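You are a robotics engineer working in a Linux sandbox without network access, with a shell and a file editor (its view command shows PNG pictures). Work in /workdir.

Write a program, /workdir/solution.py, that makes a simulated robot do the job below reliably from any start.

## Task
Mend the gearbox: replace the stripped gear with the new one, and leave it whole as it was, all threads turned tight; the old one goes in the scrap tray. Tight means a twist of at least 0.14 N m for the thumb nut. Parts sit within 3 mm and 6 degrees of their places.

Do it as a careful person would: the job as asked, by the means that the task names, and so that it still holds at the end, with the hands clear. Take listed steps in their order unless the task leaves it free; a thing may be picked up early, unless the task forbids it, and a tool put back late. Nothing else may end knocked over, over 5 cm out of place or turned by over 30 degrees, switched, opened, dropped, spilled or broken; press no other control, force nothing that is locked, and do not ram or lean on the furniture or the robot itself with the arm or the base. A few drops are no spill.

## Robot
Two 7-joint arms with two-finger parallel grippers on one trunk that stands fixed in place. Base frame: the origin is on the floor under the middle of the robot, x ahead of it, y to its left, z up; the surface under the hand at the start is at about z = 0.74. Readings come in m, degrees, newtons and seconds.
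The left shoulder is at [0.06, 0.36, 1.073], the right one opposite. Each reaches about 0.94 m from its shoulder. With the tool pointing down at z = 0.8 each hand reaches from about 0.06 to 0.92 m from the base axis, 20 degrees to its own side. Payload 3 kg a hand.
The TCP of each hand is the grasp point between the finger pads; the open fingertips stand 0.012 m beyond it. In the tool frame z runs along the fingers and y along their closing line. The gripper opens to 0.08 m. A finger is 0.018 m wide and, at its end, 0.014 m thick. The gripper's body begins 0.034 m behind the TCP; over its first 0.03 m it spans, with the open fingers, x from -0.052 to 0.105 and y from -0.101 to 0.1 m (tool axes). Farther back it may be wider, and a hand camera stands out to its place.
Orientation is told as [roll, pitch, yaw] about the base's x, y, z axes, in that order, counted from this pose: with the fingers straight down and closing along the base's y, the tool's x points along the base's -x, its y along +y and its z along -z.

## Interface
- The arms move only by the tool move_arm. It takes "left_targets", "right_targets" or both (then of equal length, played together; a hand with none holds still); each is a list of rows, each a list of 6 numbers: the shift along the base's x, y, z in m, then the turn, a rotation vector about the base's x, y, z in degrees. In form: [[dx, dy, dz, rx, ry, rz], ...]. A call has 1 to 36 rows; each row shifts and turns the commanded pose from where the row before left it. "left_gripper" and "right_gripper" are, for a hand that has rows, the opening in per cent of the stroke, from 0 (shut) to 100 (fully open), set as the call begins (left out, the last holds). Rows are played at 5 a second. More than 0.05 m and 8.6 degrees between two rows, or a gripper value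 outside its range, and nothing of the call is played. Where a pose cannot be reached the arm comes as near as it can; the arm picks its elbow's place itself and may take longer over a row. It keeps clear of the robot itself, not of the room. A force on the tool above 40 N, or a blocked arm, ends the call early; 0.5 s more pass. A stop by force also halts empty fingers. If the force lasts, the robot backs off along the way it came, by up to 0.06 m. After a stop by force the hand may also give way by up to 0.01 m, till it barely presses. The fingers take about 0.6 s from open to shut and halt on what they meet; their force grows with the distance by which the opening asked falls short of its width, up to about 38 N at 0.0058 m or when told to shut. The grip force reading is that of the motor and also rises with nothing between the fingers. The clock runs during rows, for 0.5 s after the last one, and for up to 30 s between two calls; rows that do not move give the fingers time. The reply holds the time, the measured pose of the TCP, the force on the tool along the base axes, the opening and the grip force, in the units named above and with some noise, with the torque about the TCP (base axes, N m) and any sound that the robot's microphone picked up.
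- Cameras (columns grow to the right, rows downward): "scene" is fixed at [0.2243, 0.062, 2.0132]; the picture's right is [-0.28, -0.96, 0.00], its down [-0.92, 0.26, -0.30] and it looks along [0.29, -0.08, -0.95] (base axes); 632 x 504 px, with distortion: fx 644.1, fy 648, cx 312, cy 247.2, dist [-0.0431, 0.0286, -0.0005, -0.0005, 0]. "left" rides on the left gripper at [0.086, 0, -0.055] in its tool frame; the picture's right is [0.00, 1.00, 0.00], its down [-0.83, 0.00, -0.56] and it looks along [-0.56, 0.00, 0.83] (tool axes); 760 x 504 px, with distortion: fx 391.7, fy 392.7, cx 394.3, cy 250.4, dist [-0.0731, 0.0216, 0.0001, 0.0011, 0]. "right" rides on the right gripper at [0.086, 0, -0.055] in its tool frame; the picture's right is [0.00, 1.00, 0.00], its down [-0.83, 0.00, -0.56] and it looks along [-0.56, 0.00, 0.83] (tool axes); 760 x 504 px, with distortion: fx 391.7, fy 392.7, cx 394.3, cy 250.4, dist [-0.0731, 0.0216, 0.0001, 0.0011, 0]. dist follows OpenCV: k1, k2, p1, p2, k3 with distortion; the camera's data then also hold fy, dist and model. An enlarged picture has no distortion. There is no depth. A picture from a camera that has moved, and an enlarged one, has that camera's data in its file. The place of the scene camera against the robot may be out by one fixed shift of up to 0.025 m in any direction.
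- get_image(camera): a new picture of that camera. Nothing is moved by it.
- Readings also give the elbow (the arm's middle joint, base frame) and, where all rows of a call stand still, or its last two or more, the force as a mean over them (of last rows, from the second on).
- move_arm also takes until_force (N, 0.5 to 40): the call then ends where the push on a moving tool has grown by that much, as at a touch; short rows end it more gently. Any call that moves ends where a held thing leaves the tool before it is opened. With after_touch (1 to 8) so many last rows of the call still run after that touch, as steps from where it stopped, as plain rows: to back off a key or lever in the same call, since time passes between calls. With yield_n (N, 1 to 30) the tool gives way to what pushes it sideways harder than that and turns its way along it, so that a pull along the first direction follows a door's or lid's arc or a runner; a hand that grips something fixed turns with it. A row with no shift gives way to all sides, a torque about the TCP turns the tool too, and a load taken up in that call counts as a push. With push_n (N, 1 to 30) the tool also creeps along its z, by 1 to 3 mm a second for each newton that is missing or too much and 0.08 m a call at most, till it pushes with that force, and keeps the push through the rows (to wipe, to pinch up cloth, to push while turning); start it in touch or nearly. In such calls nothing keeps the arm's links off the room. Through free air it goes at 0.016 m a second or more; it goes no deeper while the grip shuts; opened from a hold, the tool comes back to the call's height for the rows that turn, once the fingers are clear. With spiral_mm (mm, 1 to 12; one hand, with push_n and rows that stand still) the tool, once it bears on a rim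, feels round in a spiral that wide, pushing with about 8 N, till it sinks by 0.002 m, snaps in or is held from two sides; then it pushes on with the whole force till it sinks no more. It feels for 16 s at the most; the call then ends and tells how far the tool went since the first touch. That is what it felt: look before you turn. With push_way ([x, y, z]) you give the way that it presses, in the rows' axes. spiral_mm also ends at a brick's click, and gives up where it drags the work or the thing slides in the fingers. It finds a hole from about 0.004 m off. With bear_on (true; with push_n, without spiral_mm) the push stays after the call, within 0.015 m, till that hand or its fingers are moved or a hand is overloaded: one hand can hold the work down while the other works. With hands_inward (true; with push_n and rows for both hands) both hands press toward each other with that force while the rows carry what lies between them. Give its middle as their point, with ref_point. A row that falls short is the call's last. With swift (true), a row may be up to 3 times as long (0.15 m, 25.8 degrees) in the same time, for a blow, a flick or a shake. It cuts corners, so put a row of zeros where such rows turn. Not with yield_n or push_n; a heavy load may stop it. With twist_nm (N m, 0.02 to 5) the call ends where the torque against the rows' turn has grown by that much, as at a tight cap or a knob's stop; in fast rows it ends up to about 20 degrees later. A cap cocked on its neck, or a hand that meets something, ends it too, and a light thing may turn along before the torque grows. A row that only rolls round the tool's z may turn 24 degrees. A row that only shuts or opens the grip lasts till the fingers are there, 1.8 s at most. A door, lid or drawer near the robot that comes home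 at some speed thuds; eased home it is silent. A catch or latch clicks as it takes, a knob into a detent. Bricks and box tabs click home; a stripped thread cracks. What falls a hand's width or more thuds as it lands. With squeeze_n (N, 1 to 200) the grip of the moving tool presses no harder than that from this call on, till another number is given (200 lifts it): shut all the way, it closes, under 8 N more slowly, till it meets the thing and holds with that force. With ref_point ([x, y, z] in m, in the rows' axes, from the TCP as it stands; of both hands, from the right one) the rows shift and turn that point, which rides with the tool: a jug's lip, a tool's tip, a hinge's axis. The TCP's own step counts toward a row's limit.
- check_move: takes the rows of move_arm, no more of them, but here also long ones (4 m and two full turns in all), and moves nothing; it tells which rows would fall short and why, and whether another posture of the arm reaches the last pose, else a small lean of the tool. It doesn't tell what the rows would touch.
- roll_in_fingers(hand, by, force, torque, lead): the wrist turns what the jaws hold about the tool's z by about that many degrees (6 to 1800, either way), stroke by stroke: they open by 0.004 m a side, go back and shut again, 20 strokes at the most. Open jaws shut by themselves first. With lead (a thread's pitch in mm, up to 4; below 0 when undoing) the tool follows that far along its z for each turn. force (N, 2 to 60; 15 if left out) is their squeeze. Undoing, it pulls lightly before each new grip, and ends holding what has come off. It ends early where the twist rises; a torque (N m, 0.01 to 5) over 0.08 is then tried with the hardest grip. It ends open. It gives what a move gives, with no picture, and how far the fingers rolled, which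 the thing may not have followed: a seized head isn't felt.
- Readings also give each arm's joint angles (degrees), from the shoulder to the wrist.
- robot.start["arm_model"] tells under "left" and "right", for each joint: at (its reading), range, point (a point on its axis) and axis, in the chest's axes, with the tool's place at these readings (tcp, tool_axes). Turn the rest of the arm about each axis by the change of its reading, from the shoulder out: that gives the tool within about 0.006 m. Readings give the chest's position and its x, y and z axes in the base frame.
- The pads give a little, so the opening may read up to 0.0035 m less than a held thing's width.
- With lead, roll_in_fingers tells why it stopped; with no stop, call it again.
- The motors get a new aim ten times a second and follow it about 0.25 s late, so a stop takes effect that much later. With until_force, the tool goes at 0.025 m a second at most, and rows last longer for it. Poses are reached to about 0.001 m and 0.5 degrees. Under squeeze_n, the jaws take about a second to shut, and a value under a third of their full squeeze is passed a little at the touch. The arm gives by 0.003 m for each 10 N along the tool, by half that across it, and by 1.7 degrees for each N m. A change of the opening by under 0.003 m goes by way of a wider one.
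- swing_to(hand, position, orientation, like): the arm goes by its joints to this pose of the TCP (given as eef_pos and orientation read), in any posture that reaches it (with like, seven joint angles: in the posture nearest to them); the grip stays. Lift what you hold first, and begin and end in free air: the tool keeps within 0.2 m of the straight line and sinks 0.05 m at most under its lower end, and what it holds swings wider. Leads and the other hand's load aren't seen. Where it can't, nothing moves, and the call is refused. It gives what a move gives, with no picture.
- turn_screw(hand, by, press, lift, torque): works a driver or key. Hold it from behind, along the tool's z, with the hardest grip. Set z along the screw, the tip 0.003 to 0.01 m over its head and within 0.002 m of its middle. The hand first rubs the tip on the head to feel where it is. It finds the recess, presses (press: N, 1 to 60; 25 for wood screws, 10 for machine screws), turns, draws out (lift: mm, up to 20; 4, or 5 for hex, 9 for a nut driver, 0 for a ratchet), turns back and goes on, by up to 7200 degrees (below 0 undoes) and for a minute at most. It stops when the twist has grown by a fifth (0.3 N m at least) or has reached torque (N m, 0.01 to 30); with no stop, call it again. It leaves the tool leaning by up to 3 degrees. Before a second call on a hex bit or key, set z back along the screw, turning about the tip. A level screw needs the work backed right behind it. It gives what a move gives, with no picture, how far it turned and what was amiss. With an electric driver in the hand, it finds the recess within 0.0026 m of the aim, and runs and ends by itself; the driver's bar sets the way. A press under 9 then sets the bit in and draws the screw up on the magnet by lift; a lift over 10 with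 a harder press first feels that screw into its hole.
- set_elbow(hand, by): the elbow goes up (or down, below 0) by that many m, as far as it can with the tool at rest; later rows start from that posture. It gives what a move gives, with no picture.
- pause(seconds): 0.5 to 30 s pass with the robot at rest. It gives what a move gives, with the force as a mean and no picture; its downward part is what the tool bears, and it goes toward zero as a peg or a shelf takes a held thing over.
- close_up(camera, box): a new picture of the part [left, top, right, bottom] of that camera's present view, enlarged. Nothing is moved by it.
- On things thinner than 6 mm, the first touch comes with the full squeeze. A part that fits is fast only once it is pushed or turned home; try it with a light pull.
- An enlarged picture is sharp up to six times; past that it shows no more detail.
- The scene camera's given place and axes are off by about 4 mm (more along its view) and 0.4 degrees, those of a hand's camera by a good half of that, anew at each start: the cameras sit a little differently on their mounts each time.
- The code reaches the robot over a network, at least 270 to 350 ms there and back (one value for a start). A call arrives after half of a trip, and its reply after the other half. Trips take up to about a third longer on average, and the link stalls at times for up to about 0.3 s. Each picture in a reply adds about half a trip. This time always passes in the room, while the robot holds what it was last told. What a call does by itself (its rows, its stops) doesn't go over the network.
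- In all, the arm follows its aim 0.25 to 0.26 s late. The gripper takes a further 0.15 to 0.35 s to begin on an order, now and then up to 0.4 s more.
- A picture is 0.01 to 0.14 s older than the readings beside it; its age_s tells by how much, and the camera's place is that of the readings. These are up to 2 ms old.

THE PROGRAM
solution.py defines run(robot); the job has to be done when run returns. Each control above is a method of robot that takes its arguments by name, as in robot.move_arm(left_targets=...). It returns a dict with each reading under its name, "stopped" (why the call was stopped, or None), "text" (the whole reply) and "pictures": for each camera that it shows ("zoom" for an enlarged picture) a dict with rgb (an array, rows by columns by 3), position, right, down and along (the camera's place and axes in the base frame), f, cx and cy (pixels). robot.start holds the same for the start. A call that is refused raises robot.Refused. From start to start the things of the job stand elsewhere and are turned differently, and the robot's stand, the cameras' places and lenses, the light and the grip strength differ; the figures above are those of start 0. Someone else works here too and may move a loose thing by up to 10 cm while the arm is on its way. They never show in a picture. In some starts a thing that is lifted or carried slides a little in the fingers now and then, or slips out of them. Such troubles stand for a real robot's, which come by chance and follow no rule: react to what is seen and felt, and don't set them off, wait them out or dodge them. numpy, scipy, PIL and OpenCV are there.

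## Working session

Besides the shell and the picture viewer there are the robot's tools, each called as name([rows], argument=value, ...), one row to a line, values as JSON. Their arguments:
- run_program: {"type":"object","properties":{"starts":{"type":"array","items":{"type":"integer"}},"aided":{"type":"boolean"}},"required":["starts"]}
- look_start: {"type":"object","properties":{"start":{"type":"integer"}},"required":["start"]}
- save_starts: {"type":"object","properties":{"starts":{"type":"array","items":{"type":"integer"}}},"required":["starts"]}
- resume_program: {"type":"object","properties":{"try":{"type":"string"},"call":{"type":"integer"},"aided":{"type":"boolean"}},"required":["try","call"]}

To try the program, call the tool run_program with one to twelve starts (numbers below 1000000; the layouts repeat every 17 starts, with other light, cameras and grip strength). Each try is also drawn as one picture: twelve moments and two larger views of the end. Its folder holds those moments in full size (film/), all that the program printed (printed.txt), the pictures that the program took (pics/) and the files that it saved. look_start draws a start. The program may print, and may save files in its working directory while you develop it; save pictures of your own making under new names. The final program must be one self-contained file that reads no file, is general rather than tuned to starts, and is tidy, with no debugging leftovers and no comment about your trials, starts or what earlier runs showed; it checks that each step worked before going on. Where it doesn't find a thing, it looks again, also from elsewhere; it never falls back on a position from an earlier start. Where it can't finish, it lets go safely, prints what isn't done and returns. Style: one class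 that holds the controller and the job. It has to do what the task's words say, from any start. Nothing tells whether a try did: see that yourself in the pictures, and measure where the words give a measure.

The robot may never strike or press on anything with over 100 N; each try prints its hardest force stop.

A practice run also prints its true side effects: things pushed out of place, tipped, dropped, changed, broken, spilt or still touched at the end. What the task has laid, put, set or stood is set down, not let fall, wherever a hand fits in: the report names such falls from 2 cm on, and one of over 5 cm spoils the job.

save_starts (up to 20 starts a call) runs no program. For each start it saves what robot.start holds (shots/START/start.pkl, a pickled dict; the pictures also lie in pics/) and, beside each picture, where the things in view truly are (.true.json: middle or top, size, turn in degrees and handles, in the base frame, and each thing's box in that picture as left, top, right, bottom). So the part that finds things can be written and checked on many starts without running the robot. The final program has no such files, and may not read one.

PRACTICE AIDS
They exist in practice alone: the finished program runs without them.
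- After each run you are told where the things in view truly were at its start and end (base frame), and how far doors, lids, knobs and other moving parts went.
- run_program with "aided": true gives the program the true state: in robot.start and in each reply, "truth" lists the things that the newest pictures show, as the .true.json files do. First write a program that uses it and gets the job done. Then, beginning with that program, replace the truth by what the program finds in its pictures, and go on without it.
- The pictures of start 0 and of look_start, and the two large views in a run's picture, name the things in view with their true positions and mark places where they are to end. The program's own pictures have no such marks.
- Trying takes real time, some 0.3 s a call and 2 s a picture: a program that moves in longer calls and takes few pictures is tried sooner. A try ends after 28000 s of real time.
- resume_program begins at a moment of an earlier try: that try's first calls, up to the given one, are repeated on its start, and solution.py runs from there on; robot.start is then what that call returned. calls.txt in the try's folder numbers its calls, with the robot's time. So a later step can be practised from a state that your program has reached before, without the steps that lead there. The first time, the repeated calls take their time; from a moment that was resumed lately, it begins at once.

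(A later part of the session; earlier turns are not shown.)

run_program(starts=[1,4,6,8,9,10], aided=true)

```text
start 1: the program ran to its end; ended at 1351 s after 635 calls; force stops 0; side effects: none; picture: runs/023_start1/film.png
truly, at the start (base frame, m): new gear middle [0.561, -0.188, 0.749], turned 82.0 degrees; blue gear middle [0.675, -0.101, 0.792], turned -103.0 degrees; output gear middle [0.668, -0.133, 0.81], turned -103.0 degrees; red bridge middle [0.675, -0.101, 0.81], turned -103.0 degrees; thumb nut middle [0.695, -0.011, 0.822], turned -103.0 degrees; thumb nut middle [0.655, -0.19, 0.822], turned -103.0 degrees; round horn middle [0.668, -0.133, 0.826], turned -103.0 degrees; stripped gear middle [0.682, -0.068, 0.781], turned -103.0 degrees; scrap tray top [0.744, 0.075, 0.744], turned 43.0 degrees; lithium cell middle [0.516, -0.466, 0.778], turned -103.0 degrees; lithium cell middle [0.555, -0.474, 0.778], turned -103.0 degrees; lithium cell middle [0.477, -0.457, 0.778], turned -103.0 degrees; lithium cell middle [0.505, -0.512, 0.778], turned -103.0 degrees; lithium cell middle [0.544, -0.521, 0.778], turned -103.0 degrees; lithium cell middle [0.466, -0.504, 0.778], turned -103.0 degrees; lithium cell middle [0.427, -0.495, 0.778], turned -103.0 degrees
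truly, at the end (base frame, m): new gear middle [0.682, -0.069, 0.781], turned 102.0 degrees; blue gear middle [0.675, -0.101, 0.792], turned -113.0 degrees; output gear middle [0.668, -0.133, 0.81], turned -113.0 degrees; red bridge middle [0.675, -0.1, 0.81], turned -103.0 degrees; thumb nut middle [0.695, -0.011, 0.822], turned -82.0 degrees; thumb nut middle [0.655, -0.19, 0.822], turned 25.0 degrees; round horn middle [0.668, -0.133, 0.826], turned -103.0 degrees; stripped gear middle [0.741, 0.07, 0.753], turned 12.0 degrees; scrap tray top [0.744, 0.075, 0.744], turned 43.0 degrees; lithium cell middle [0.427, -0.495, 0.778], turned -103.0 degrees; lithium cell middle [0.466, -0.504, 0.778], turned -103.0 degrees; lithium cell middle [0.505, -0.512, 0.778], turned -103.0 degrees; lithium cell middle [0.438, -0.448, 0.778], turned -103.0 degrees; lithium cell middle [0.477, -0.457, 0.778], turned -103.0 degrees; lithium cell middle [0.516, -0.466, 0.778], turned -103.0 degrees; lithium cell middle [0.544, -0.521, 0.778], turned -103.0 degrees
let fall; trying again
let fall; trying again
The gearbox is mended.

start 4: the program ran to its end; ended at 998 s after 391 calls; force stops 0; side effects: none; picture: runs/023_start4/film.png
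truly, at the start (base frame, m): new gear middle [0.774, -0.191, 0.749], turned -65.0 degrees; blue gear middle [0.725, -0.051, 0.792], turned -103.0 degrees; output gear middle [0.718, -0.083, 0.81], turned -103.0 degrees; red bridge middle [0.725, -0.051, 0.81], turned -103.0 degrees; thumb nut middle [0.745, 0.039, 0.822], turned -103.0 degrees; thumb nut middle [0.705, -0.14, 0.822], turned -103.0 degrees; round horn middle [0.718, -0.083, 0.826], turned -103.0 degrees; stripped gear middle [0.732, -0.018, 0.781], turned -103.0 degrees; scrap tray top [0.585, -0.052, 0.744], turned -148.0 degrees; lithium cell middle [0.527, -0.407, 0.778], turned -103.0 degrees; lithium cell middle [0.488, -0.398, 0.778], turned -103.0 degrees; lithium cell middle [0.566, -0.416, 0.778], turned -103.0 degrees; lithium cell middle [0.605, -0.424, 0.778], turned -103.0 degrees; lithium cell middle [0.516, -0.454, 0.778], turned -103.0 degrees; lithium cell middle [0.477, -0.445, 0.778], turned -103.0 degrees; lithium cell middle [0.555, -0.462, 0.778], turned -103.0 degrees
truly, at the end (base frame, m): 
let fall; trying again
let fall; trying again
let fall; trying again
let fall; trying again
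let fall; trying again
the right hand did not arrive (out of reach); trying again
Stopped: the new gear lies out of reach. Not done or not confirmed: new gear to the seat, sleeve to the seat, blue gear to the seat, output gear to the seat, bridge to the seat, left nut to the seat, right nut to the seat, horn to the seat, stripped gear to the tray

start 6: the program ran to its end; ended at 2320 s after 988 calls; force stops 0; side effects: none; picture: runs/023_start6/film.png
truly, at the start (base frame, m): new gear middle [0.676, -0.132, 0.749], turned -96.0 degrees; spacer sleeve middle [0.782, 0.081, 0.796], turned -103.0 degrees; blue gear middle [0.775, 0.049, 0.792], turned -103.0 degrees; output gear middle [0.768, 0.017, 0.81], turned -103.0 degrees; red bridge middle [0.775, 0.049, 0.81], turned -103.0 degrees; thumb nut middle [0.795, 0.139, 0.822], turned -103.0 degrees; thumb nut middle [0.755, -0.041, 0.822], turned -103.0 degrees; round horn middle [0.768, 0.017, 0.826], turned -103.0 degrees; stripped gear middle [0.782, 0.081, 0.781], turned -103.0 degrees; scrap tray top [0.687, 0.052, 0.744], turned 80.0 degrees; lithium cell middle [0.538, -0.298, 0.778], turned -103.0 degrees; motor driver module middle [0.72, 0.455, 0.76], turned -13.0 degrees; lithium cell middle [0.577, -0.307, 0.778], turned -103.0 degrees; lithium cell middle [0.527, -0.345, 0.778], turned -103.0 degrees; red fuse middle [0.78, 0.442, 0.758], turned -13.0 degrees; lithium cell middle [0.616, -0.316, 0.778], turned -103.0 degrees
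truly, at the end (base frame, m): new gear middle [0.782, 0.081, 0.781], turned -106.0 degrees; blue gear middle [0.775, 0.049, 0.792], turned 55.0 degrees; output gear middle [0.768, 0.017, 0.81], turned -105.0 degrees; red bridge middle [0.775, 0.049, 0.81], turned -103.0 degrees; thumb nut middle [0.795, 0.139, 0.822], turned 157.0 degrees; thumb nut middle [0.755, -0.041, 0.822], turned -162.0 degrees; round horn middle [0.768, 0.017, 0.826], turned -104.0 degrees; stripped gear middle [0.685, 0.043, 0.753], turned -44.0 degrees; scrap tray top [0.687, 0.046, 0.744], turned 79.0 degrees; pack lid middle [0.497, -0.524, 0.749], turned -103.0 degrees; orange frame middle [0.585, -0.544, 0.749], turned -103.0 degrees; lithium cell middle [0.527, -0.345, 0.778], turned -103.0 degrees; lithium cell middle [0.566, -0.354, 0.778], turned -103.0 degrees; lithium cell middle [0.605, -0.363, 0.778], turned -103.0 degrees; lithium cell middle [0.538, -0.298, 0.778], turned -103.0 degrees; lithium cell middle [0.644, -0.371, 0.778], turned -103.0 degrees
let fall; trying again
let fall; trying again
let fall; trying again
the fingers met something on their way down; trying again
the hand met something on its way down; trying again
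let fall; trying again
let fall; trying again
let fall; trying again
the fingers met something on their way down; trying again
the right nut slipped out of the fingers; trying again
The gearbox is mended.

start 8: the program ran to its end; ended at 1742 s after 794 calls; force stops 0; side effects: none; picture: runs/023_start8/film.png
truly, at the start (base frame, m): new gear middle [0.583, -0.127, 0.749], turned -117.0 degrees; blue gear middle [0.675, 0.049, 0.792], turned -103.0 degrees; output gear middle [0.668, 0.017, 0.81], turned -103.0 degrees; red bridge middle [0.675, 0.049, 0.81], turned -103.0 degrees; thumb nut middle [0.695, 0.139, 0.822], turned -103.0 degrees; thumb nut middle [0.655, -0.04, 0.822], turned -103.0 degrees; round horn middle [0.668, 0.017, 0.826], turned -103.0 degrees; stripped gear middle [0.682, 0.082, 0.781], turned -103.0 degrees; scrap tray top [0.513, 0.019, 0.744], turned -6.0 degrees; lithium cell middle [0.555, -0.324, 0.778], turned -103.0 degrees; lithium cell middle [0.544, -0.371, 0.778], turned -103.0 degrees; lithium cell middle [0.516, -0.316, 0.778], turned -103.0 degrees; lithium cell middle [0.505, -0.362, 0.778], turned -103.0 degrees; lithium cell middle [0.477, -0.307, 0.778], turned -103.0 degrees; silver thumb nut middle [0.66, -0.337, 0.746], turned -103.0 degrees; lithium cell middle [0.466, -0.354, 0.778], turned -103.0 degrees
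truly, at the end (base frame, m): new gear middle [0.682, 0.081, 0.781], turned -107.0 degrees; blue gear middle [0.675, 0.05, 0.792], turned -179.0 degrees; output gear middle [0.668, 0.017, 0.81], turned 114.0 degrees; red bridge middle [0.675, 0.049, 0.81], turned -103.0 degrees; thumb nut middle [0.695, 0.139, 0.822], turned -111.0 degrees; thumb nut middle [0.655, -0.04, 0.822], turned -105.0 degrees; round horn middle [0.668, 0.017, 0.826], turned -97.0 degrees; stripped gear middle [0.512, 0.016, 0.753], turned -102.0 degrees; scrap tray top [0.513, 0.019, 0.744], turned -6.0 degrees; pack lid middle [0.397, -0.524, 0.749], turned -103.0 degrees; orange frame middle [0.485, -0.543, 0.749], turned -103.0 degrees; lithium cell middle [0.466, -0.354, 0.778], turned -103.0 degrees; lithium cell middle [0.427, -0.345, 0.778], turned -103.0 degrees; lithium cell middle [0.505, -0.362, 0.778], turned -103.0 degrees; lithium cell middle [0.544, -0.371, 0.778], turned -103.0 degrees; pack base middle [0.607, -0.571, 0.794], turned -103.0 degrees
the left nut slipped out of the fingers; trying again
let fall; trying again
let fall; trying again
the blue gear is no longer under the hand; trying again
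let fall; trying again
the left nut slipped out of the fingers; trying again
let fall; trying again
let fall; trying again
The gearbox is mended.

start 9: the program ran to its end; ended at 1942 s after 813 calls; force stops 0; side effects: none; picture: runs/023_start9/film.png
truly, at the start (base frame, m): new gear middle [0.675, -0.131, 0.749], turned 21.0 degrees; blue gear middle [0.775, -0.001, 0.792], turned -103.0 degrees; output gear middle [0.768, -0.033, 0.81], turned -103.0 degrees; red bridge middle [0.775, -0.001, 0.81], turned -103.0 degrees; thumb nut middle [0.795, 0.089, 0.822], turned -103.0 degrees; thumb nut middle [0.755, -0.09, 0.822], turned -103.0 degrees; round horn middle [0.768, -0.033, 0.826], turned -103.0 degrees; stripped gear middle [0.782, 0.032, 0.781], turned -103.0 degrees; scrap tray top [0.812, 0.187, 0.744], turned -118.0 degrees; lithium cell middle [0.616, -0.366, 0.778], turned -103.0 degrees; lithium cell middle [0.577, -0.357, 0.778], turned -103.0 degrees; lithium cell middle [0.655, -0.374, 0.778], turned -103.0 degrees; lithium cell middle [0.538, -0.348, 0.778], turned -103.0 degrees; lithium cell middle [0.605, -0.412, 0.778], turned -103.0 degrees; lithium cell middle [0.566, -0.404, 0.778], turned -103.0 degrees; lithium cell middle [0.644, -0.421, 0.778], turned -103.0 degrees
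truly, at the end (base frame, m): new gear middle [0.782, 0.031, 0.781], turned -61.0 degrees; blue gear middle [0.775, -0.001, 0.792], turned -27.0 degrees; output gear middle [0.768, -0.033, 0.81], turned -63.0 degrees; red bridge middle [0.775, -0.001, 0.81], turned -103.0 degrees; thumb nut middle [0.795, 0.089, 0.822], turned 18.0 degrees; thumb nut middle [0.755, -0.09, 0.822], turned -30.0 degrees; round horn middle [0.768, -0.033, 0.826], turned -102.0 degrees; stripped gear middle [0.812, 0.182, 0.753], turned -43.0 degrees; scrap tray top [0.812, 0.187, 0.744], turned -118.0 degrees; pack lid middle [0.497, -0.574, 0.749], turned -103.0 degrees; lithium cell middle [0.527, -0.395, 0.778], turned -103.0 degrees; lithium cell middle [0.566, -0.404, 0.778], turned -103.0 degrees; orange frame middle [0.585, -0.593, 0.749], turned -103.0 degrees; lithium cell middle [0.538, -0.348, 0.778], turned -103.0 degrees; lithium cell middle [0.605, -0.412, 0.778], turned -103.0 degrees; lithium cell middle [0.577, -0.357, 0.778], turned -103.0 degrees
let fall; trying again
let fall; trying again
let fall; trying again
let fall; trying again
let fall; trying again
the horn is not on its seat; trying again
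The gearbox is mended.

start 10: the program ran to its end; ended at 1772 s after 650 calls; force stops 0; side effects: none; picture: runs/023_start10/film.png
truly, at the start (base frame, m): new gear middle [0.631, -0.252, 0.749], turned -132.0 degrees; spacer sleeve middle [0.732, -0.068, 0.796], turned -103.0 degrees; blue gear middle [0.725, -0.101, 0.792], turned -103.0 degrees; output gear middle [0.718, -0.133, 0.81], turned -103.0 degrees; red bridge middle [0.725, -0.101, 0.81], turned -103.0 degrees; thumb nut middle [0.745, -0.011, 0.822], turned -103.0 degrees; thumb nut middle [0.705, -0.19, 0.822], turned -103.0 degrees; round horn middle [0.718, -0.133, 0.826], turned -103.0 degrees; stripped gear middle [0.732, -0.068, 0.781], turned -103.0 degrees; scrap tray top [0.769, 0.083, 0.744], turned -2.0 degrees; lithium cell middle [0.488, -0.448, 0.778], turned -103.0 degrees; motor driver module middle [0.67, 0.305, 0.76], turned -13.0 degrees; scrap tray middle [0.769, 0.083, 0.751], turned -2.0 degrees; lithium cell middle [0.527, -0.457, 0.778], turned -103.0 degrees; lithium cell middle [0.477, -0.495, 0.778], turned -103.0 degrees; lithium cell middle [0.566, -0.466, 0.778], turned -103.0 degrees
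truly, at the end (base frame, m): new gear middle [0.732, -0.068, 0.781], turned -123.0 degrees; spacer sleeve middle [0.732, -0.069, 0.796], turned -131.0 degrees; blue gear middle [0.725, -0.1, 0.792], turned -113.0 degrees; output gear middle [0.718, -0.133, 0.81], turned -170.0 degrees; red bridge middle [0.821, -0.117, 0.746], turned -104.0 degrees; thumb nut middle [0.66, 0.016, 0.746], turned -81.0 degrees; thumb nut middle [0.733, -0.262, 0.746], turned 96.0 degrees; round horn middle [0.628, -0.113, 0.746], turned -104.0 degrees; stripped gear middle [0.768, 0.08, 0.753], turned -72.0 degrees; scrap tray top [0.769, 0.083, 0.744], turned -2.0 degrees; lithium cell middle [0.477, -0.495, 0.778], turned -103.0 degrees; lithium cell middle [0.516, -0.504, 0.778], turned -103.0 degrees; lithium cell middle [0.488, -0.448, 0.778], turned -103.0 degrees; lithium cell middle [0.527, -0.457, 0.778], turned -103.0 degrees; lithium cell middle [0.555, -0.512, 0.778], turned -103.0 degrees; lithium cell middle [0.566, -0.466, 0.778], turned -103.0 degrees
let fall; trying again
let fall; trying again
let fall; trying again
let fall; trying again
the new gear is no longer under the hand; trying again
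let fall; trying again
the hand met something on its way down; trying again
Stopped: the bridge could not be brought to the seat. Not done or not confirmed: bridge to the seat, left nut to the seat, right nut to the seat, horn to the seat, stripped gear to the tray
```

```bash
cd /workdir/runs; for s in 4 10; do echo "#### $s"; grep -v '^  [0-9]\|^steady\|^convey\|TRUE in\|^slide\|^refine\|^lay\|^locate\|^calib' 023_start$s/log.txt | cut -c1-170 | tail -n 48; done
```

```text
#### 4
== new gear lost -> seat
FOUND 303 new gear merit 0.72 at [-3.53 63.03 10.14] tilt 0.97 | true [-3.34 62.16  9.  ] 0
FOUND 315 new gear merit 0.71 at [-3.   62.41 10.43] tilt 0.69 | true [-3.34 62.16  9.  ] 0
== new gear table -> seat
roomiest new gear 6.09 1.93 lean 0.00 spin 96.38
plan new gear [340   0   0   0   0] lift 0.00 width 16.50 down [0. 0. 1.] left 0.00
roomiest new gear 7.14 1.14 lean 0.00 spin 57.20
plan new gear [140   0   0   0   0] lift 0.00 width 16.50 down [0. 0. 1.] left 0.00
DROP new gear [-11.59  55.13  61.2 ]
TROUBLE let fall
== new gear lost -> seat
FOUND 343 new gear merit 0.84 at [ -4.28 102.68   9.5 ] tilt 176.77 | true [ -4.05 101.97   9.  ] 180
FOUND 355 new gear merit 0.92 at [ -4.29 102.71   9.73] tilt 176.45 | true [ -4.05 101.97   9.  ] 180
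== new gear astray -> seat
roomiest new gear 744.34 167.08 lean 46.68 spin 83.98
plan new gear [340  14  45   0   0] lift 8.64 width 49.01 down [ 0.65  0.22 -0.73] left 110.32
roomiest new gear 10000.00 10071.16 lean 0.00 spin 36.47
plan new gear [140   0   0   0   0] lift 0.00 width 46.28 down [ 0.06  0.   -1.  ] left 148.46
roomiest new gear 744.34 167.08 lean 46.68 spin 83.98
plan new gear [340  14  45   0   0] lift 8.64 width 49.01 down [ 0.65  0.22 -0.73] left 110.32
roomiest new gear 10000.00 10000.07 lean 0.00 spin 3.42
roomiest new gear 41.70 41.70 lean 30.00 spin 85.20
drag new gear [-33.78  21.43   0.  ]
TROUBLE the right hand did not arrive (out of reach)
== new gear lost -> seat
FOUND 370 new gear merit 0.93 at [ -4.19 102.75  10.02] tilt 177.23 | true [ -4.05 101.97   9.  ] 180
== new gear astray -> seat
roomiest new gear 2305.86 170.92 lean 46.68 spin 57.44
plan new gear [320 -14  45   0   0] lift 8.39 width 49.38 down [ 0.66 -0.28 -0.7 ] left 108.83
roomiest new gear 10000.00 10070.33 lean 0.00 spin 13.59
plan new gear [90  0  0  0  0] lift 0.00 width 46.21 down [ 0.05  0.   -1.  ] left 149.23
roomiest new gear 2305.86 170.92 lean 46.68 spin 57.44
plan new gear [320 -14  45   0   0] lift 8.39 width 49.38 down [ 0.66 -0.28 -0.7 ] left 108.83
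roomiest new gear 10000.00 10000.07 lean 0.00 spin 3.32
roomiest new gear 30.36 30.36 lean 30.00 spin 67.86
drag new gear [-33.78  21.43   0.  ]
== new gear lost -> seat
FOUND 390 new gear merit 0.87 at [-30.86 119.07  10.58] tilt 178.97 | true None None
== new gear astray -> seat
roomiest new gear 10000.00 10071.54 lean 0.00 spin 73.01
plan new gear [180   0   0   0   0] lift 0.00 width 46.22 down [ 0.02  0.   -1.  ] left 150.97
roomiest new gear 10000.00 10071.52 lean 0.00 spin 64.50
plan new gear [170   0   0   0   0] lift 0.00 width 46.24 down [ 0.02 -0.   -1.  ] left 150.98
roomiest new gear 10000.00 10071.54 lean 0.00 spin 73.01
plan new gear [180   0   0   0   0] lift 0.00 width 46.22 down [ 0.02  0.   -1.  ] left 150.97
roomiest new gear 10000.00 10000.09 lean 0.00 spin 4.52
roomiest new gear 10000.00 10000.09 lean 0.00 spin 3.00
cpu 394.26
#### 10
roomiest bridge 10000.00 10000.06 lean 0.00 spin 3.08
roomiest bridge 1.30 1.30 lean 0.00 spin 63.74
drag bridge [-3.29 14.63  0.  ]
== bridge lost -> seat
FOUND 583 bridge merit 1.09 at [-5.22 96.29  5.7 ] tilt 1.15 | true [-4.34 96.52  6.86] 0
== bridge table -> seat
roomiest bridge 443.38 97.38 lean 28.00 spin 35.13
plan bridge [190   0 -28   0  45] lift 6.17 width 29.35 down [ 0.47 -0.    0.88] left 0.00
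roomiest bridge 439.23 97.23 lean 28.00 spin 27.58
plan bridge [190   0 -28   0  45] lift 6.17 width 29.35 down [0.47 0.   0.88] left 0.00
roomiest bridge 10000.00 10000.61 lean 0.00 spin 30.63
plan bridge [0 0 0 0 0] lift 0.00 width 29.80 down [0. 0. 1.] left 0.00
roomiest bridge 439.23 97.23 lean 28.00 spin 27.58
plan bridge [190   0 -28   0  45] lift 6.17 width 29.35 down [0.47 0.   0.88] left 0.00
roomiest bridge 10000.00 10000.06 lean 0.00 spin 3.06
roomiest bridge 0.46 0.46 lean 0.00 spin 21.66
drag bridge [-3.29 14.63  0.  ]
== bridge lost -> seat
FOUND 605 bridge merit 1.09 at [-4.86 96.55  5.51] tilt 0.86 | true [-4.34 96.52  6.86] 0
== bridge table -> seat
roomiest bridge 442.77 96.76 lean 28.00 spin 19.65
plan bridge [190   0 -28   0  45] lift 6.17 width 29.35 down [ 0.47 -0.    0.88] left 0.00
roomiest bridge 438.86 96.86 lean 28.00 spin 24.97
plan bridge [190   0 -28   0  45] lift 6.17 width 29.35 down [0.47 0.   0.88] left 0.00
roomiest bridge 10000.00 10000.61 lean 0.00 spin 30.68
plan bridge [0 0 0 0 0] lift 0.00 width 29.80 down [0. 0. 1.] left 0.00
roomiest bridge 438.86 96.86 lean 28.00 spin 24.97
plan bridge [190   0 -28   0  45] lift 6.17 width 29.35 down [0.47 0.   0.88] left 0.00
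roomiest bridge 10000.00 10000.06 lean 0.00 spin 3.06
roomiest bridge 1.34 1.34 lean 0.00 spin 65.78
drag bridge [-3.29 14.63  0.  ]
== bridge lost -> seat
FOUND 627 bridge merit 1.09 at [-5.04 96.6   5.65] tilt 1.10 | true [-4.34 96.52  6.86] 0
== bridge table -> seat
roomiest bridge 443.36 97.35 lean 28.00 spin 34.14
plan bridge [190   0 -28   0  45] lift 6.17 width 29.35 down [0.47 0.   0.88] left 0.00
roomiest bridge 441.23 97.22 lean 28.00 spin 27.17
plan bridge [190   0 -28   0  45] lift 6.17 width 29.35 down [ 0.47 -0.    0.88] left 0.00
roomiest bridge 10000.00 10000.61 lean 0.00 spin 30.59
plan bridge [0 0 0 0 0] lift 0.00 width 29.80 down [0. 0. 1.] left 0.00
roomiest bridge 441.23 97.22 lean 28.00 spin 27.17
plan bridge [190   0 -28   0  45] lift 6.17 width 29.35 down [ 0.47 -0.    0.88] left 0.00
roomiest bridge 10000.00 10000.06 lean 0.00 spin 3.15
roomiest bridge 0.47 0.47 lean 0.00 spin 22.02
drag bridge [-3.29 14.63  0.  ]
== bridge lost -> seat
FOUND 649 bridge merit 1.10 at [-5.24 97.18  5.53] tilt 0.35 | true [-4.56 97.5   6.86] 0
cpu 598.91
```

```bash
cd /workdir/runs; grep -n 'DROP bridge' 023_start10/log.txt; awk '/DROP bridge/{f=1} f' 023_start10/log.txt | grep -v '^steady\|^convey\|look \[' | cut -c1-190 | grep -v 'y[-0-9.]* j[-0-9]* F\[ *-\?[01] *-\?[01] *-\?[01]\] T[-0-9.]* w\(79\|80\)' | head -50; python - <<'E'
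import cv2,glob,numpy as np
a=sorted(glob.glob('/workdir/runs/023_start10/v06[0-9][0-9].jpg'))[-4:-2]; b=sorted(glob.glob('/workdir/runs/023_start4/v03[0-9][0-9].jpg'))[-8:-6]
m=[cv2.resize(cv2.imread(f'/workdir/runs/023_start{s}/map_survey.png'),(760,504)) for s in (10,4)]
cv2.imwrite('/workdir/pics/m.png',cv2.resize(np.vstack([np.hstack([cv2.imread(f) for f in a]+m[:1]),np.hstack([cv2.imread(f) for f in b]+m[1:])]),None,fx=.7,fy=.7,interpolation=cv2.INTER_AREA))
E
```

```text
242:DROP bridge [  0.96  39.22 115.21]
DROP bridge [  0.96  39.22 115.21]
TROUBLE let fall
  186 433.9 r1 gripper=56 squeeze=200 [25.4 69.7 62.2] y70.4 j-42 F[0 0 0] T-0.02 w44.9 g0 
  187 435.6 r4  [ 25.   68.8 139.5] y70.4 j-42 F[1 0 0] T0.0 w44.9 g0 
== bridge lost -> table
FOUND 199 bridge merit 1.10 at [ 3.73 64.99  5.45] tilt 1.15 | true [ 3.88 64.54  6.86] 0
== output gear seat -> table
  200 491.7 r17 gripper=38.4 squeeze=200 [ 32.1   0.2 109.8] y77.0 j-42 F[ 1 -1  0] T-0.02 w31.0 g0 
  201 493.1 r0 seconds=0.5 [ 32.3   0.2 109.8] y77.1 j-42 F[0 0 0] T-0.03 w31.0 g0 
  203 494.9 r2  [ 31.7   0.4 109.4] y77.1 j-42 F[-1  0  0] T-0.03 w31.0 g0 
  204 496.4 r2  [ 32.2  -0.  110. ] y77.5 j-42 F[0 0 0] T-0.01 w31.0 g0 
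  205 499.1 r9 until=4 [32.9 -0.3 75.2] y77.5 j-41 F[1 0 0] T-0.01 w31.0 g0 
  206 501.9 r1 gripper=0 squeeze=30 [33.  -0.3 75.2] y77.5 j-41 F[0 0 0] T0.0 w17.0 g26 
  207 504.2 r7 until=10 [33.3 -0.4 99.3] y77.5 j-42 F[ 0 -1  0] T0.01 w17.0 g25 
roomiest output gear 47.99 47.99 lean 0.20 spin 3.57
  208 507.7 r6  [ 70.1 -58.4  82.1] y77.4 j-39 F[0 0 0] T0.03 w17.0 g25 
  209 509.7 r3 gripper=26.2 squeeze=200 [  93.1 -112.3   61.5] y77.4 j-36 F[0 0 0] T-0.01 w20.8 g0 
DROP output gear [ 70.09 -58.44  82.11]
TROUBLE let fall
  210 511.3 r1 gripper=38.5 squeeze=200 [  93.  -112.3   61.5] y77.4 j-36 F[ 0  0 -1] T0.0 w30.7 g0 
  211 512.9 r4  [  93.5 -111.3  140.5] y77.4 j-41 F[1 0 0] T0.0 w30.7 g0 
== output gear lost -> table
FOUND 223 output gear merit 0.67 at [ 84.44 -81.99  17.31] tilt 0.97 | true [ 84.83 -81.25  18.86] 0
== blue gear seat -> table
  224 569.7 r19 gripper=38.1 squeeze=200 [ 0.8  1.3 93.9] y77.2 j-41 F[-1  0  1] T0.01 w30.0 g0 
  225 571.1 r0 seconds=0.5 [ 0.9  1.1 93.9] y77.2 j-41 F[0 0 0] T0.02 w30.0 g0 
  227 573.0 r2  [-0.8 -0.1 93.3] y77.2 j-41 F[0 0 1] T0.02 w30.0 g0 
  228 575.5 r8 until=4 [-0.5 -1.8 63.5] y77.2 j-41 F[ 0 -1  0] T-0.02 w30.0 g0 
  229 576.8 r2  [-0.2 -0.5 65.7] y77.7 j-41 F[0 0 0] T-0.01 w30.0 g0 
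  230 578.1 r2  [ 0.9  0.8 64.6] y77.2 j-41 F[0 0 0] T0.0 w30.0 g0 
  231 579.4 r2  [-0.5  0.7 64.9] y77.2 j-41 F[1 0 0] T-0.01 w30.0 g0 
  232 582.0 r1 gripper=0 squeeze=30 [-0.6  0.1 64.6] y77.2 j-41 F[ 2 -4  1] T0.03 w16.8 g22 
  233 584.7 r9 until=10 [-0.7  0.4 98.2] y77.2 j-42 F[ 0 -1 -1] T0.01 w16.8 g23 
roomiest blue gear 41.95 41.95 lean 0.00 spin 1.52
  234 589.2 r9  [ -39.9 -141.5   61. ] y92.2 j-39 F[ 1  0 -1] T0.05 w16.8 g23 
  235 594.0 r19 until=2.5 [ -40.4 -139.8   22.8] y92.2 j-38 F[ 0  1 -1] T0.01 w16.8 g23 row 19 (right hand): F changed by as much as was asked; the commanded pose now lies on the row's line,
lay blue gear 0.20
  236 595.5 r1 gripper=38.5 squeeze=200 [ -40.4 -139.7   22.8] y92.2 j-38 F[ 0 -1  0] T0.0 w30.7 g0 
  237 597.4 r5  [ -40.2 -141.   139.5] y92.2 j-43 F[0 0 0] T0.02 w30.7 g0 
== sleeve seat -> table
  238 599.8 r7 gripper=32 squeeze=200 [-32.8  -0.2  95. ] y77.5 j-41 F[1 0 0] T-0.01 w25.5 g0 
  239 601.2 r0 seconds=0.5 [-32.4  -0.3  94.6] y77.5 j-41 F[-1  0  0] T0.05 w25.5 g0 
  241 604.4 r8 until=4 [-33.4   1.8  63.7] y77.5 j-40 F[1 0 0] T0.01 w25.5 g0 
  242 605.6 r2  [-33.    1.   63.7] y77.5 j-41 F[0 0 1] T-0.01 w25.5 g0 
  243 607.0 r2  [-31.8  -0.4  64.1] y77.2 j-40 F[1 0 0] T-0.02 w25.5 g0 
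  244 608.3 r2  [-33.2  -0.   64.8] y77.2 j-40 F[0 0 0] T-0.02 w25.5 g0 
  245 610.6 r1 gripper=0 squeeze=30 [-33.3  -0.1  64.1] y77.2 j-40 F[0 0 0] T0.02 w11.9 g24 
  246 612.9 r7 until=10 [-33.4  -0.8  90.6] y77.2 j-39 F[-1  0  0] T-0.02 w11.9 g24 
roomiest sleeve 33.34 33.34 lean 0.10 spin 5.15
  247 617.4 r10  [  28.9 -158.9   54.4] y92.3 j-42 F[-1  0  0] T0.02 w11.9 g23 
```

View /workdir/pics/m.png

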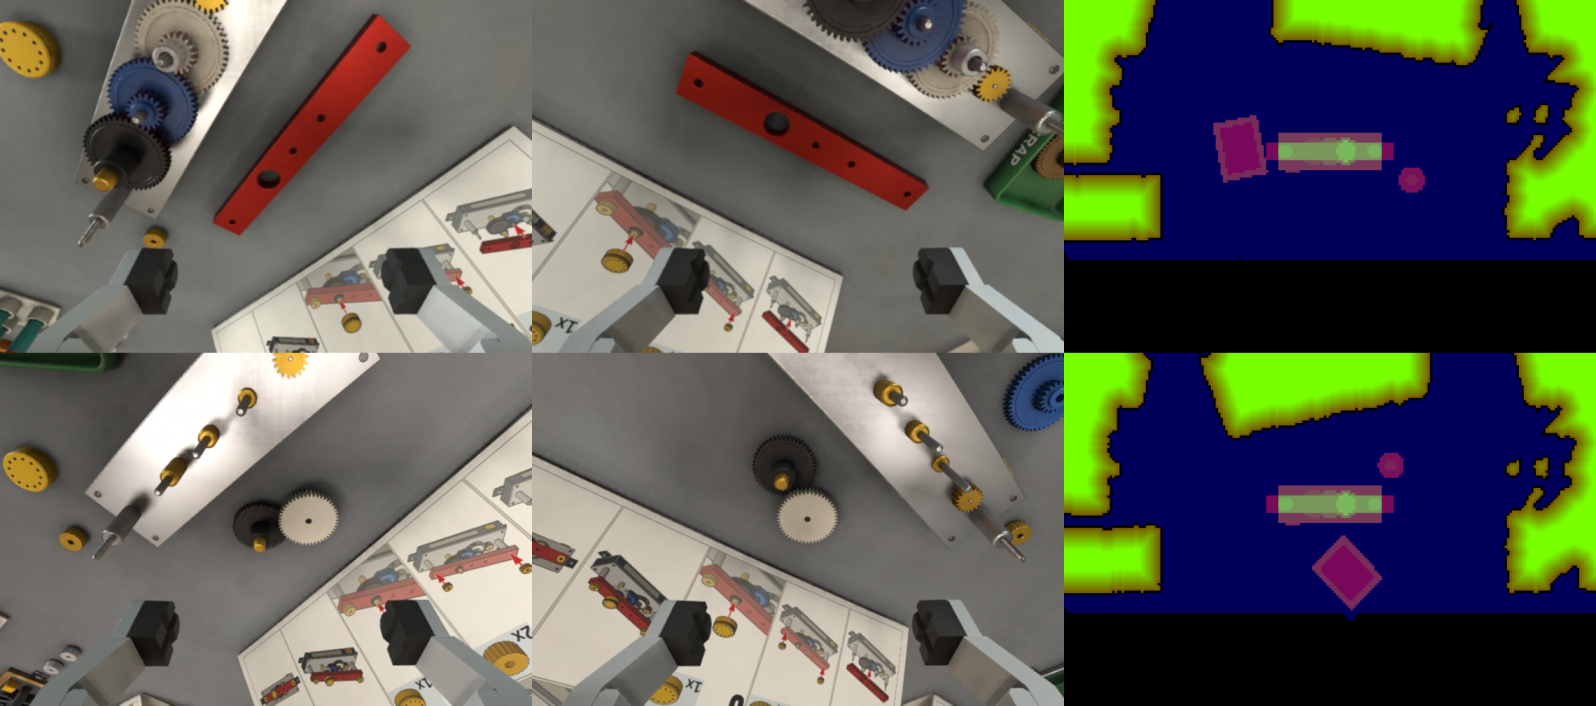

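```bash
cd /workdir/runs; F='^  [0-9]\|^steady\|^convey\|TRUE in\|^slide\|^refine\|^lay\|^locate\|^calib\|^roomiest\|^tray\|^thread_on\|^tighten'; for s in 8 9; do echo "#### $s"; grep -v "$F" 023_start$s/log.txt | grep -v 'plan .* lift 0.00 .* left 0.00\|seat -> table\|press_home' | cut -c1-150 | grep -i 'horn\|dots\|TROUBLE\|handover\|drag\|check' | tail -n 30; done
```

```text
#### 8
TROUBLE the left nut slipped out of the fingers
TROUBLE let fall
check_tray 1.01
TROUBLE let fall
TROUBLE the blue gear is no longer under the hand
TROUBLE let fall
handover miss [ 0.28  0.26 -4.88]
TROUBLE the left nut slipped out of the fingers
TROUBLE let fall
== horn table -> seat
dots 0.30
DROP horn [ 36.11 -15.49 115.96]
TROUBLE let fall
== horn lost -> seat
FOUND 754 horn merit 0.78 at [32.95  0.2  86.07] tilt 2.64 | true [32.43  0.56 86.91] 0
== horn pin -> seat
== horn seat -> seat
check_seat horn 0.45 2.36
check_seat right nut 0.80 0.14
check_seat left nut 0.85 0.73
check_tray 1.01
#### 9
TROUBLE let fall
TROUBLE let fall
check_tray 1.01
TROUBLE let fall
TROUBLE let fall
TROUBLE let fall
== horn table -> seat
dots 0.37
TROUBLE the horn is not on its seat
== horn lost -> seat
FOUND 777 horn merit 0.77 at [32.97  0.78 85.95] tilt 1.22 | true [33.45  0.12 83.43] 0
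== horn pin -> seat
== horn seat -> seat
check_seat horn 0.64 1.18
check_seat right nut 0.77 1.34
check_seat left nut 0.87 0.20
check_tray 1.02
```

```bash
cd /workdir/runs; for s in 1 6 8 9; do echo "#### $s"; grep 'DROP\|FOUND\|TROUBLE\|handover\|^drag' 023_start$s/log.txt | grep -v 'let fall' | cut -c1-140 | sed 's/\.[0-9][0-9]*\([] ]\)/\1/3g; s/  */ /g'; done
```

```text
#### 1
DROP left nut [-129. -81.09 54.44]
FOUND 183 left nut merit 0.72 at [-128.99 -79 5] tilt 0 | true [-128 -79 6] 0
DROP stripped gear [-66.13 -1.83 116]
FOUND 270 stripped gear merit 0.62 at [ 16.49 -88 9] tilt 173 | true [ 16 -87 10] 175
FOUND 282 stripped gear merit 0.87 at [ 16.59 -88 9] tilt 175 | true [ 16 -87 10] 175
FOUND 312 stripped gear merit 0.88 at [-180.47 27 13] tilt 178 | true [-180 26 13] 180
#### 6
DROP left nut [-141.87 -58.52 97]
FOUND 177 left nut merit 0.69 at [-143.32 -61 5] tilt 1 | true [-144 -61 7] 0
DROP blue gear [-36.03 -39.97 110]
FOUND 229 blue gear merit 0.84 at [-66.54 -72 9] tilt 2 | true [-66 -72 11] 0
DROP sleeve [-99.32 -53.77 76]
FOUND 254 sleeve merit 0.67 at [-106.29 -61 6] tilt 1 | true [-106 -62 7] 0
FOUND 266 sleeve merit 0.66 at [-106.22 -61 6] tilt 0 | true [-106 -62 7] 0
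FOUND 346 sleeve merit 0.64 at [ -20.64 -169 6] tilt 0 | true [ -21 -170 7] 0
TROUBLE the fingers met something on their way down
TROUBLE the hand met something on its way down
FOUND 407 blue gear merit 0.85 at [-69.04 -74 10] tilt 0 | true [-69 -75 11] 0
DROP blue gear [-44.87 -45.91 109]
FOUND 432 blue gear merit 0.73 at [-40.67 -50 35] tilt 7 | true [-41 -50 37] 9
FOUND 444 blue gear merit 0.75 at [-40.9 -50 36] tilt 8 | true [-41 -50 37] 9
FOUND 468 blue gear merit 0.88 at [ 299.08 -158 9] tilt 1 | true [ 298 -158 11] 0
DROP output gear [ 76.59 -38.56 125]
FOUND 519 output gear merit 0.53 at [ 62.88 -27 46] tilt 1 | true [ 63 -28 47] 0
FOUND 545 output gear merit 0.63 at [ 261.26 -119 16] tilt 3 | true [ 262 -120 17] 0
DROP bridge [ -0.18 -69.11 71]
FOUND 602 bridge merit 0.22 at [ 1.44 -66 22 ] tilt 8 | true [ 0 -60 29] 0
FOUND 614 bridge merit 1.07 at [ 0.16 -59 27] tilt 3 | true [ 0 -60 29] 0
FOUND 626 bridge merit 1.05 at [ 0.13 -59 27] tilt 0 | true [ 0 -60 29] 0
FOUND 649 bridge merit 1.11 at [ -8.87 -167 5] tilt 0 | true [ -9 -168 7] 0
TROUBLE the fingers met something on their way down
FOUND 688 bridge merit 1.10 at [ 9.16 -170 5] tilt 0 | true [ 9 -170 5] 0
TROUBLE the right nut slipped out of the fingers
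FOUND 817 right nut merit 0.69 at [188.82 9 5] tilt 178 | true [189 8 5] 180
FOUND 830 right nut merit 0.72 at [188.75 9 5] tilt 178 | true [189 8 5] 180
handover miss [-1.22 0.64 0]
FOUND 872 right nut merit 0.69 at [ 239.6 -110 5] tilt 2 | true [ 240 -111 5] 0
#### 8
TROUBLE the left nut slipped out of the fingers
FOUND 163 left nut merit 0.00 at [-111.89 -19 0. ] tilt None | true [-249 -62 7] 0
FOUND 175 left nut merit 0.69 at [-249.88 -63 5] tilt 3 | true [-249 -62 7] 0
FOUND 188 left nut merit 0.68 at [-249.84 -62 5] tilt 0 | true [-249 -62 7] 0
DROP blue gear [-31.65 -71.1 62]
FOUND 241 blue gear merit 0.84 at [-74.11 -77 9 ] tilt 0 | true [-73 -77 11] 0
DROP sleeve [-77.95 61.46 57]
FOUND 323 sleeve merit 0.63 at [-64.77 58 5] tilt 0 | true [-64 58 7] 0
TROUBLE the blue gear is no longer under the hand
DROP output gear [ 32.75 19.95 123]
FOUND 402 output gear merit 0.60 at [32.47 52 13] tilt 125 | true [33 52 14] 124
FOUND 414 output gear merit 0.40 at [32.15 57 15] tilt 122 | true [33 52 14] 124
handover miss [ 0.28 0.26 -4]
FOUND 450 output gear merit 0.62 at [201.74 -82 17] tilt 2 | true [201 -82 17] 0
TROUBLE the left nut slipped out of the fingers
FOUND 523 left nut merit 0.56 at [-260.11 -70 9] tilt 89 | true [-260 -70 11] 90
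FOUND 547 left nut merit 0.69 at [-134.99 -145 5] tilt 0 | true [-134 -145 7] 0
DROP right nut [130.32 39.03 103]
FOUND 644 right nut merit 0.61 at [125.35 35 5] tilt 0 | true [124 35 5] 0
FOUND 656 right nut merit 0.67 at [125.3 35 5] tilt 1 | true [124 35 5] 0
DROP horn [ 36.11 -15.49 115]
FOUND 754 horn merit 0.78 at [32.95 0 86] tilt 2 | true [32 0 86] 0
#### 9
DROP left nut [-117.68 -59.96 99]
FOUND 176 left nut merit 0.67 at [-116.83 -64 5] tilt 1 | true [-116 -64 6] 0
DROP bridge [ 0.65 -0.99 116]
FOUND 203 bridge merit 1.01 at [-24.95 -71 11] tilt 3 | true [-24 -71 12] 4
FOUND 228 bridge merit 1.11 at [-140.74 -150 5] tilt 0 | true [-141 -150 6] 0
DROP new gear [ -0.45 -30.82 106]
FOUND 312 new gear merit 0.71 at [-62.4 -86 14] tilt 12 | true [-63 -86 14] 14
FOUND 324 new gear merit 0.77 at [-62.85 -86 13] tilt 11 | true [-63 -86 14] 14
FOUND 350 new gear merit 0.84 at [ 236.7 -146 10] tilt 2 | true [ 237 -148 6] 0
DROP sleeve [-22.06 -19.74 101]
FOUND 404 sleeve merit 0.35 at [-15.29 -75 17] tilt 0 | true [-14 -79 14] 0
FOUND 416 sleeve merit 0.32 at [-14.89 -77 16 ] tilt 1 | true [-14 -79 14] 0
FOUND 441 sleeve merit 0.62 at [ 198.52 -118 6] tilt 0 | true [ 199 -118 3] 0
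DROP blue gear [ 0.52 0.53 109]
FOUND 490 blue gear merit 0.82 at [ 0.11 -5 75] tilt 30 | true [ 0 -5 76] 33
FOUND 517 blue gear merit 0.84 at [ 208.67 -127 10] tilt 1 | true [ 209 -127 7] 0
TROUBLE the horn is not on its seat
FOUND 777 horn merit 0.77 at [32.97 0 85] tilt 1 | true [33 0 83] 0
```

```bash
cd /workdir/runs; for r in 023_start*/ 021_start*/; do echo "$r $(grep '^calibrated' $r/log.txt | sed 's/\[ */[/g' | awk '{print $2,$5,$8}' | tr '\n' ' ') | $(grep '^press_home' $r/log.txt | awk '{printf "%.1f ", $NF}') | $(grep '^lay' $r/log.txt | awk '{printf "%.0f ", $NF}')"; done; grep -B12 -A3 'horn is not on' 023_start9/log.txt | cut -c1-150
```

```text
023_start1/ left -0.83] 739.41] right 4.17] 739.76] right 4.62] 739.26]  | -0.7 0.3 1.8 0.1 0.6 0.9 0.8 0.5  | 0 1 -0 -0 -0 -0 0 
023_start10/ left -0.61] 739.76] right 0.88] 739.14]  | 0.4 1.0 1.7 0.6  | 1 0 -0 0 -1 0 
023_start4/ left 3.8 -51.03 right -0.98] 740.  |  | -0 1 0 -0 0 
023_start6/ left -1.17] 738.44] right 3.95] 740.93]  | 0.2 0.6 1.3 0.0 -0.2 0.5 -0.7 0.6  | 0 1 0 0 -0 -0 -0 0 2 -2 -0 
023_start8/ left -3.54] 738.21] right 0.72] 740.09]  | 1.1 1.3 2.4 -0.3 0.8 1.3 -0.3 -0.6  | -0 1 0 0 -0 0 3 0 
023_start9/ left -0.36] 739.02] right 2.35] 742.57]  | 0.1 0.3 -1.2 -2.7 -0.3 0.3 -2.4 -3.4 -3.4 -2.8  | -0 1 0 0 -0 -0 -0 -0 3 -3 
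021_start17/ left -0.14] 739.21] right 0.5 -1.53  | 0.2 1.5 0.9 -0.3 -0.3 0.0 0.1 0.9  | -0 1 1 0 0 0 -0 0 
021_start18/ left -2.28] 738.47] right 3.97] 740.38]  | 0.5 0.7 0.9 -0.4 -0.5 -0.3 -0.0 -0.5  | 0 1 0 1 0 -0 -0 -0 
021_start19/ left 1.31] 738.7 right -1.27] 740.2  | -0.5 -0.1 0.9 -0.8 -0.6 0.4 -0.3 -0.5  | 0 0 1 -0 0 0 -0 0 
021_start20/ left 0.13] 739.81] right 2.72] 739.79]  | -0.8 -0.4 0.7 -0.5 -1.3 -0.4 -0.1 -1.2  | 0 1 0 0 0 0 -0 0 
021_start21/ left -2.18] 739.73] right -3.51] 738.7  | 0.9 1.5 2.1 0.9 1.1 -0.3 1.3 0.7  | 0 -0 1 -0 -0 0 -0 -0 
021_start22/ left -3.01] 738.64] right -0.39] 740.26]  | -0.7 -0.1 1.1 0.5 -0.7 -0.0 -0.1 -0.8  | 0 1 1 0 -0 0 -0 0 
021_start23/ left 1.7 49.09 right -0.12] 740.34]  | -1.6 -1.0 -0.3 -1.6 -1.8 -1.2 -0.5 -1.9  | 0 0 1 0 0 -0 0 0 
021_start24/ left 3.1 -100.94 right 1.08] 740.01]  | -0.2 0.1 0.8 -0.0 -0.1 -1.3 -0.1 -0.1  | -0 1 1 -0 0 0 -0 -0 
021_start25/ left 2.36] 738.92] right -0.72] 739.67]  | 0.1 0.6 1.6 0.1 -0.2 0.3 0.3 -0.1  | -0 1 1 -0 -0 0 -0 -0 
021_start26/ left 3.7 -0.32 right 1.22] 739.38]  | 0.1 0.2 1.6 -3.7 0.8 0.2 1.0 -3.1 -3.1 -3.1 -3.3 -3.1 -2.7  | 0 1 0 0 -0 0 -0 -0 
021_start27/ left 2.56] 739.52] right -2.08] 739.59]  | -0.0 0.5 1.3 0.1 -0.0 0.4 0.5 0.2  | -0 1 1 -0 0 0 -0 0 
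021_start28/ left -0.16] 739.15] right 0.88] 740.61]  | -0.1 0.2 1.4 -0.0 -0.5 -0.1 -0.5 -0.8  | 0 1 1 0 0 -0 -0 0 
steady [-0.77 -0.34  0.72] 0.40 0
  758 1829.2 r8 until=14 [ 32.    0.3 100.6] y77.8 j-72 F[ 1 -1  6] T-0.03 w1.5 g0 
press_home horn -3.42
  759 1830.2 r1  [ 32.3  -0.3 109.2] y77.3 j-71 F[ 1  0 -1] T-0.01 w1.3 g0 
  760 1831.2 r1 gripper=2.5 squeeze=200 [ 32.5  -0.1 109.4] y77.3 j-71 F[-1  0 -1] T0.01 w1.3 g0 
steady [ 0.03 -0.44  2.62] -0.10 0
  761 1832.7 r3  [ 32.9   0.3 111.4] y77.2 j-72 F[1 0 1] T-0.01 w1.3 g0 
steady [-0.27  0.06  0.62] -0.20 1
  762 1835.2 r8 until=14 [ 33.6   0.1 100.6] y77.3 j-72 F[ 2 -2  7] T0.02 w1.7 g1 
press_home horn -3.42
  763 1836.4 r2  [ 34.1   0.9 136.7] y77.2 j-72 F[ 0  1 -1] T0.01 w1.1 g0 
  764 1837.5 r1  [ 33.   -0.4 140.1] y77.3 j-72 F[0 1 0] T-0.02 w1.1 g0 
TROUBLE the horn is not on its seat
  765 1838.8 r1 gripper=13.9 squeeze=200 [ 33.1  -0.3 139.7] y77.3 j-72 F[0 0 0] T-0.05 w11.5 g0 
== horn lost -> seat
  766 1842.3 r13 gripper=100 squeeze=200 [ 37.9   9.5 139.4] y-178.7 j-174 F[0 1 1] T-0.03 w79.9 g0 
```

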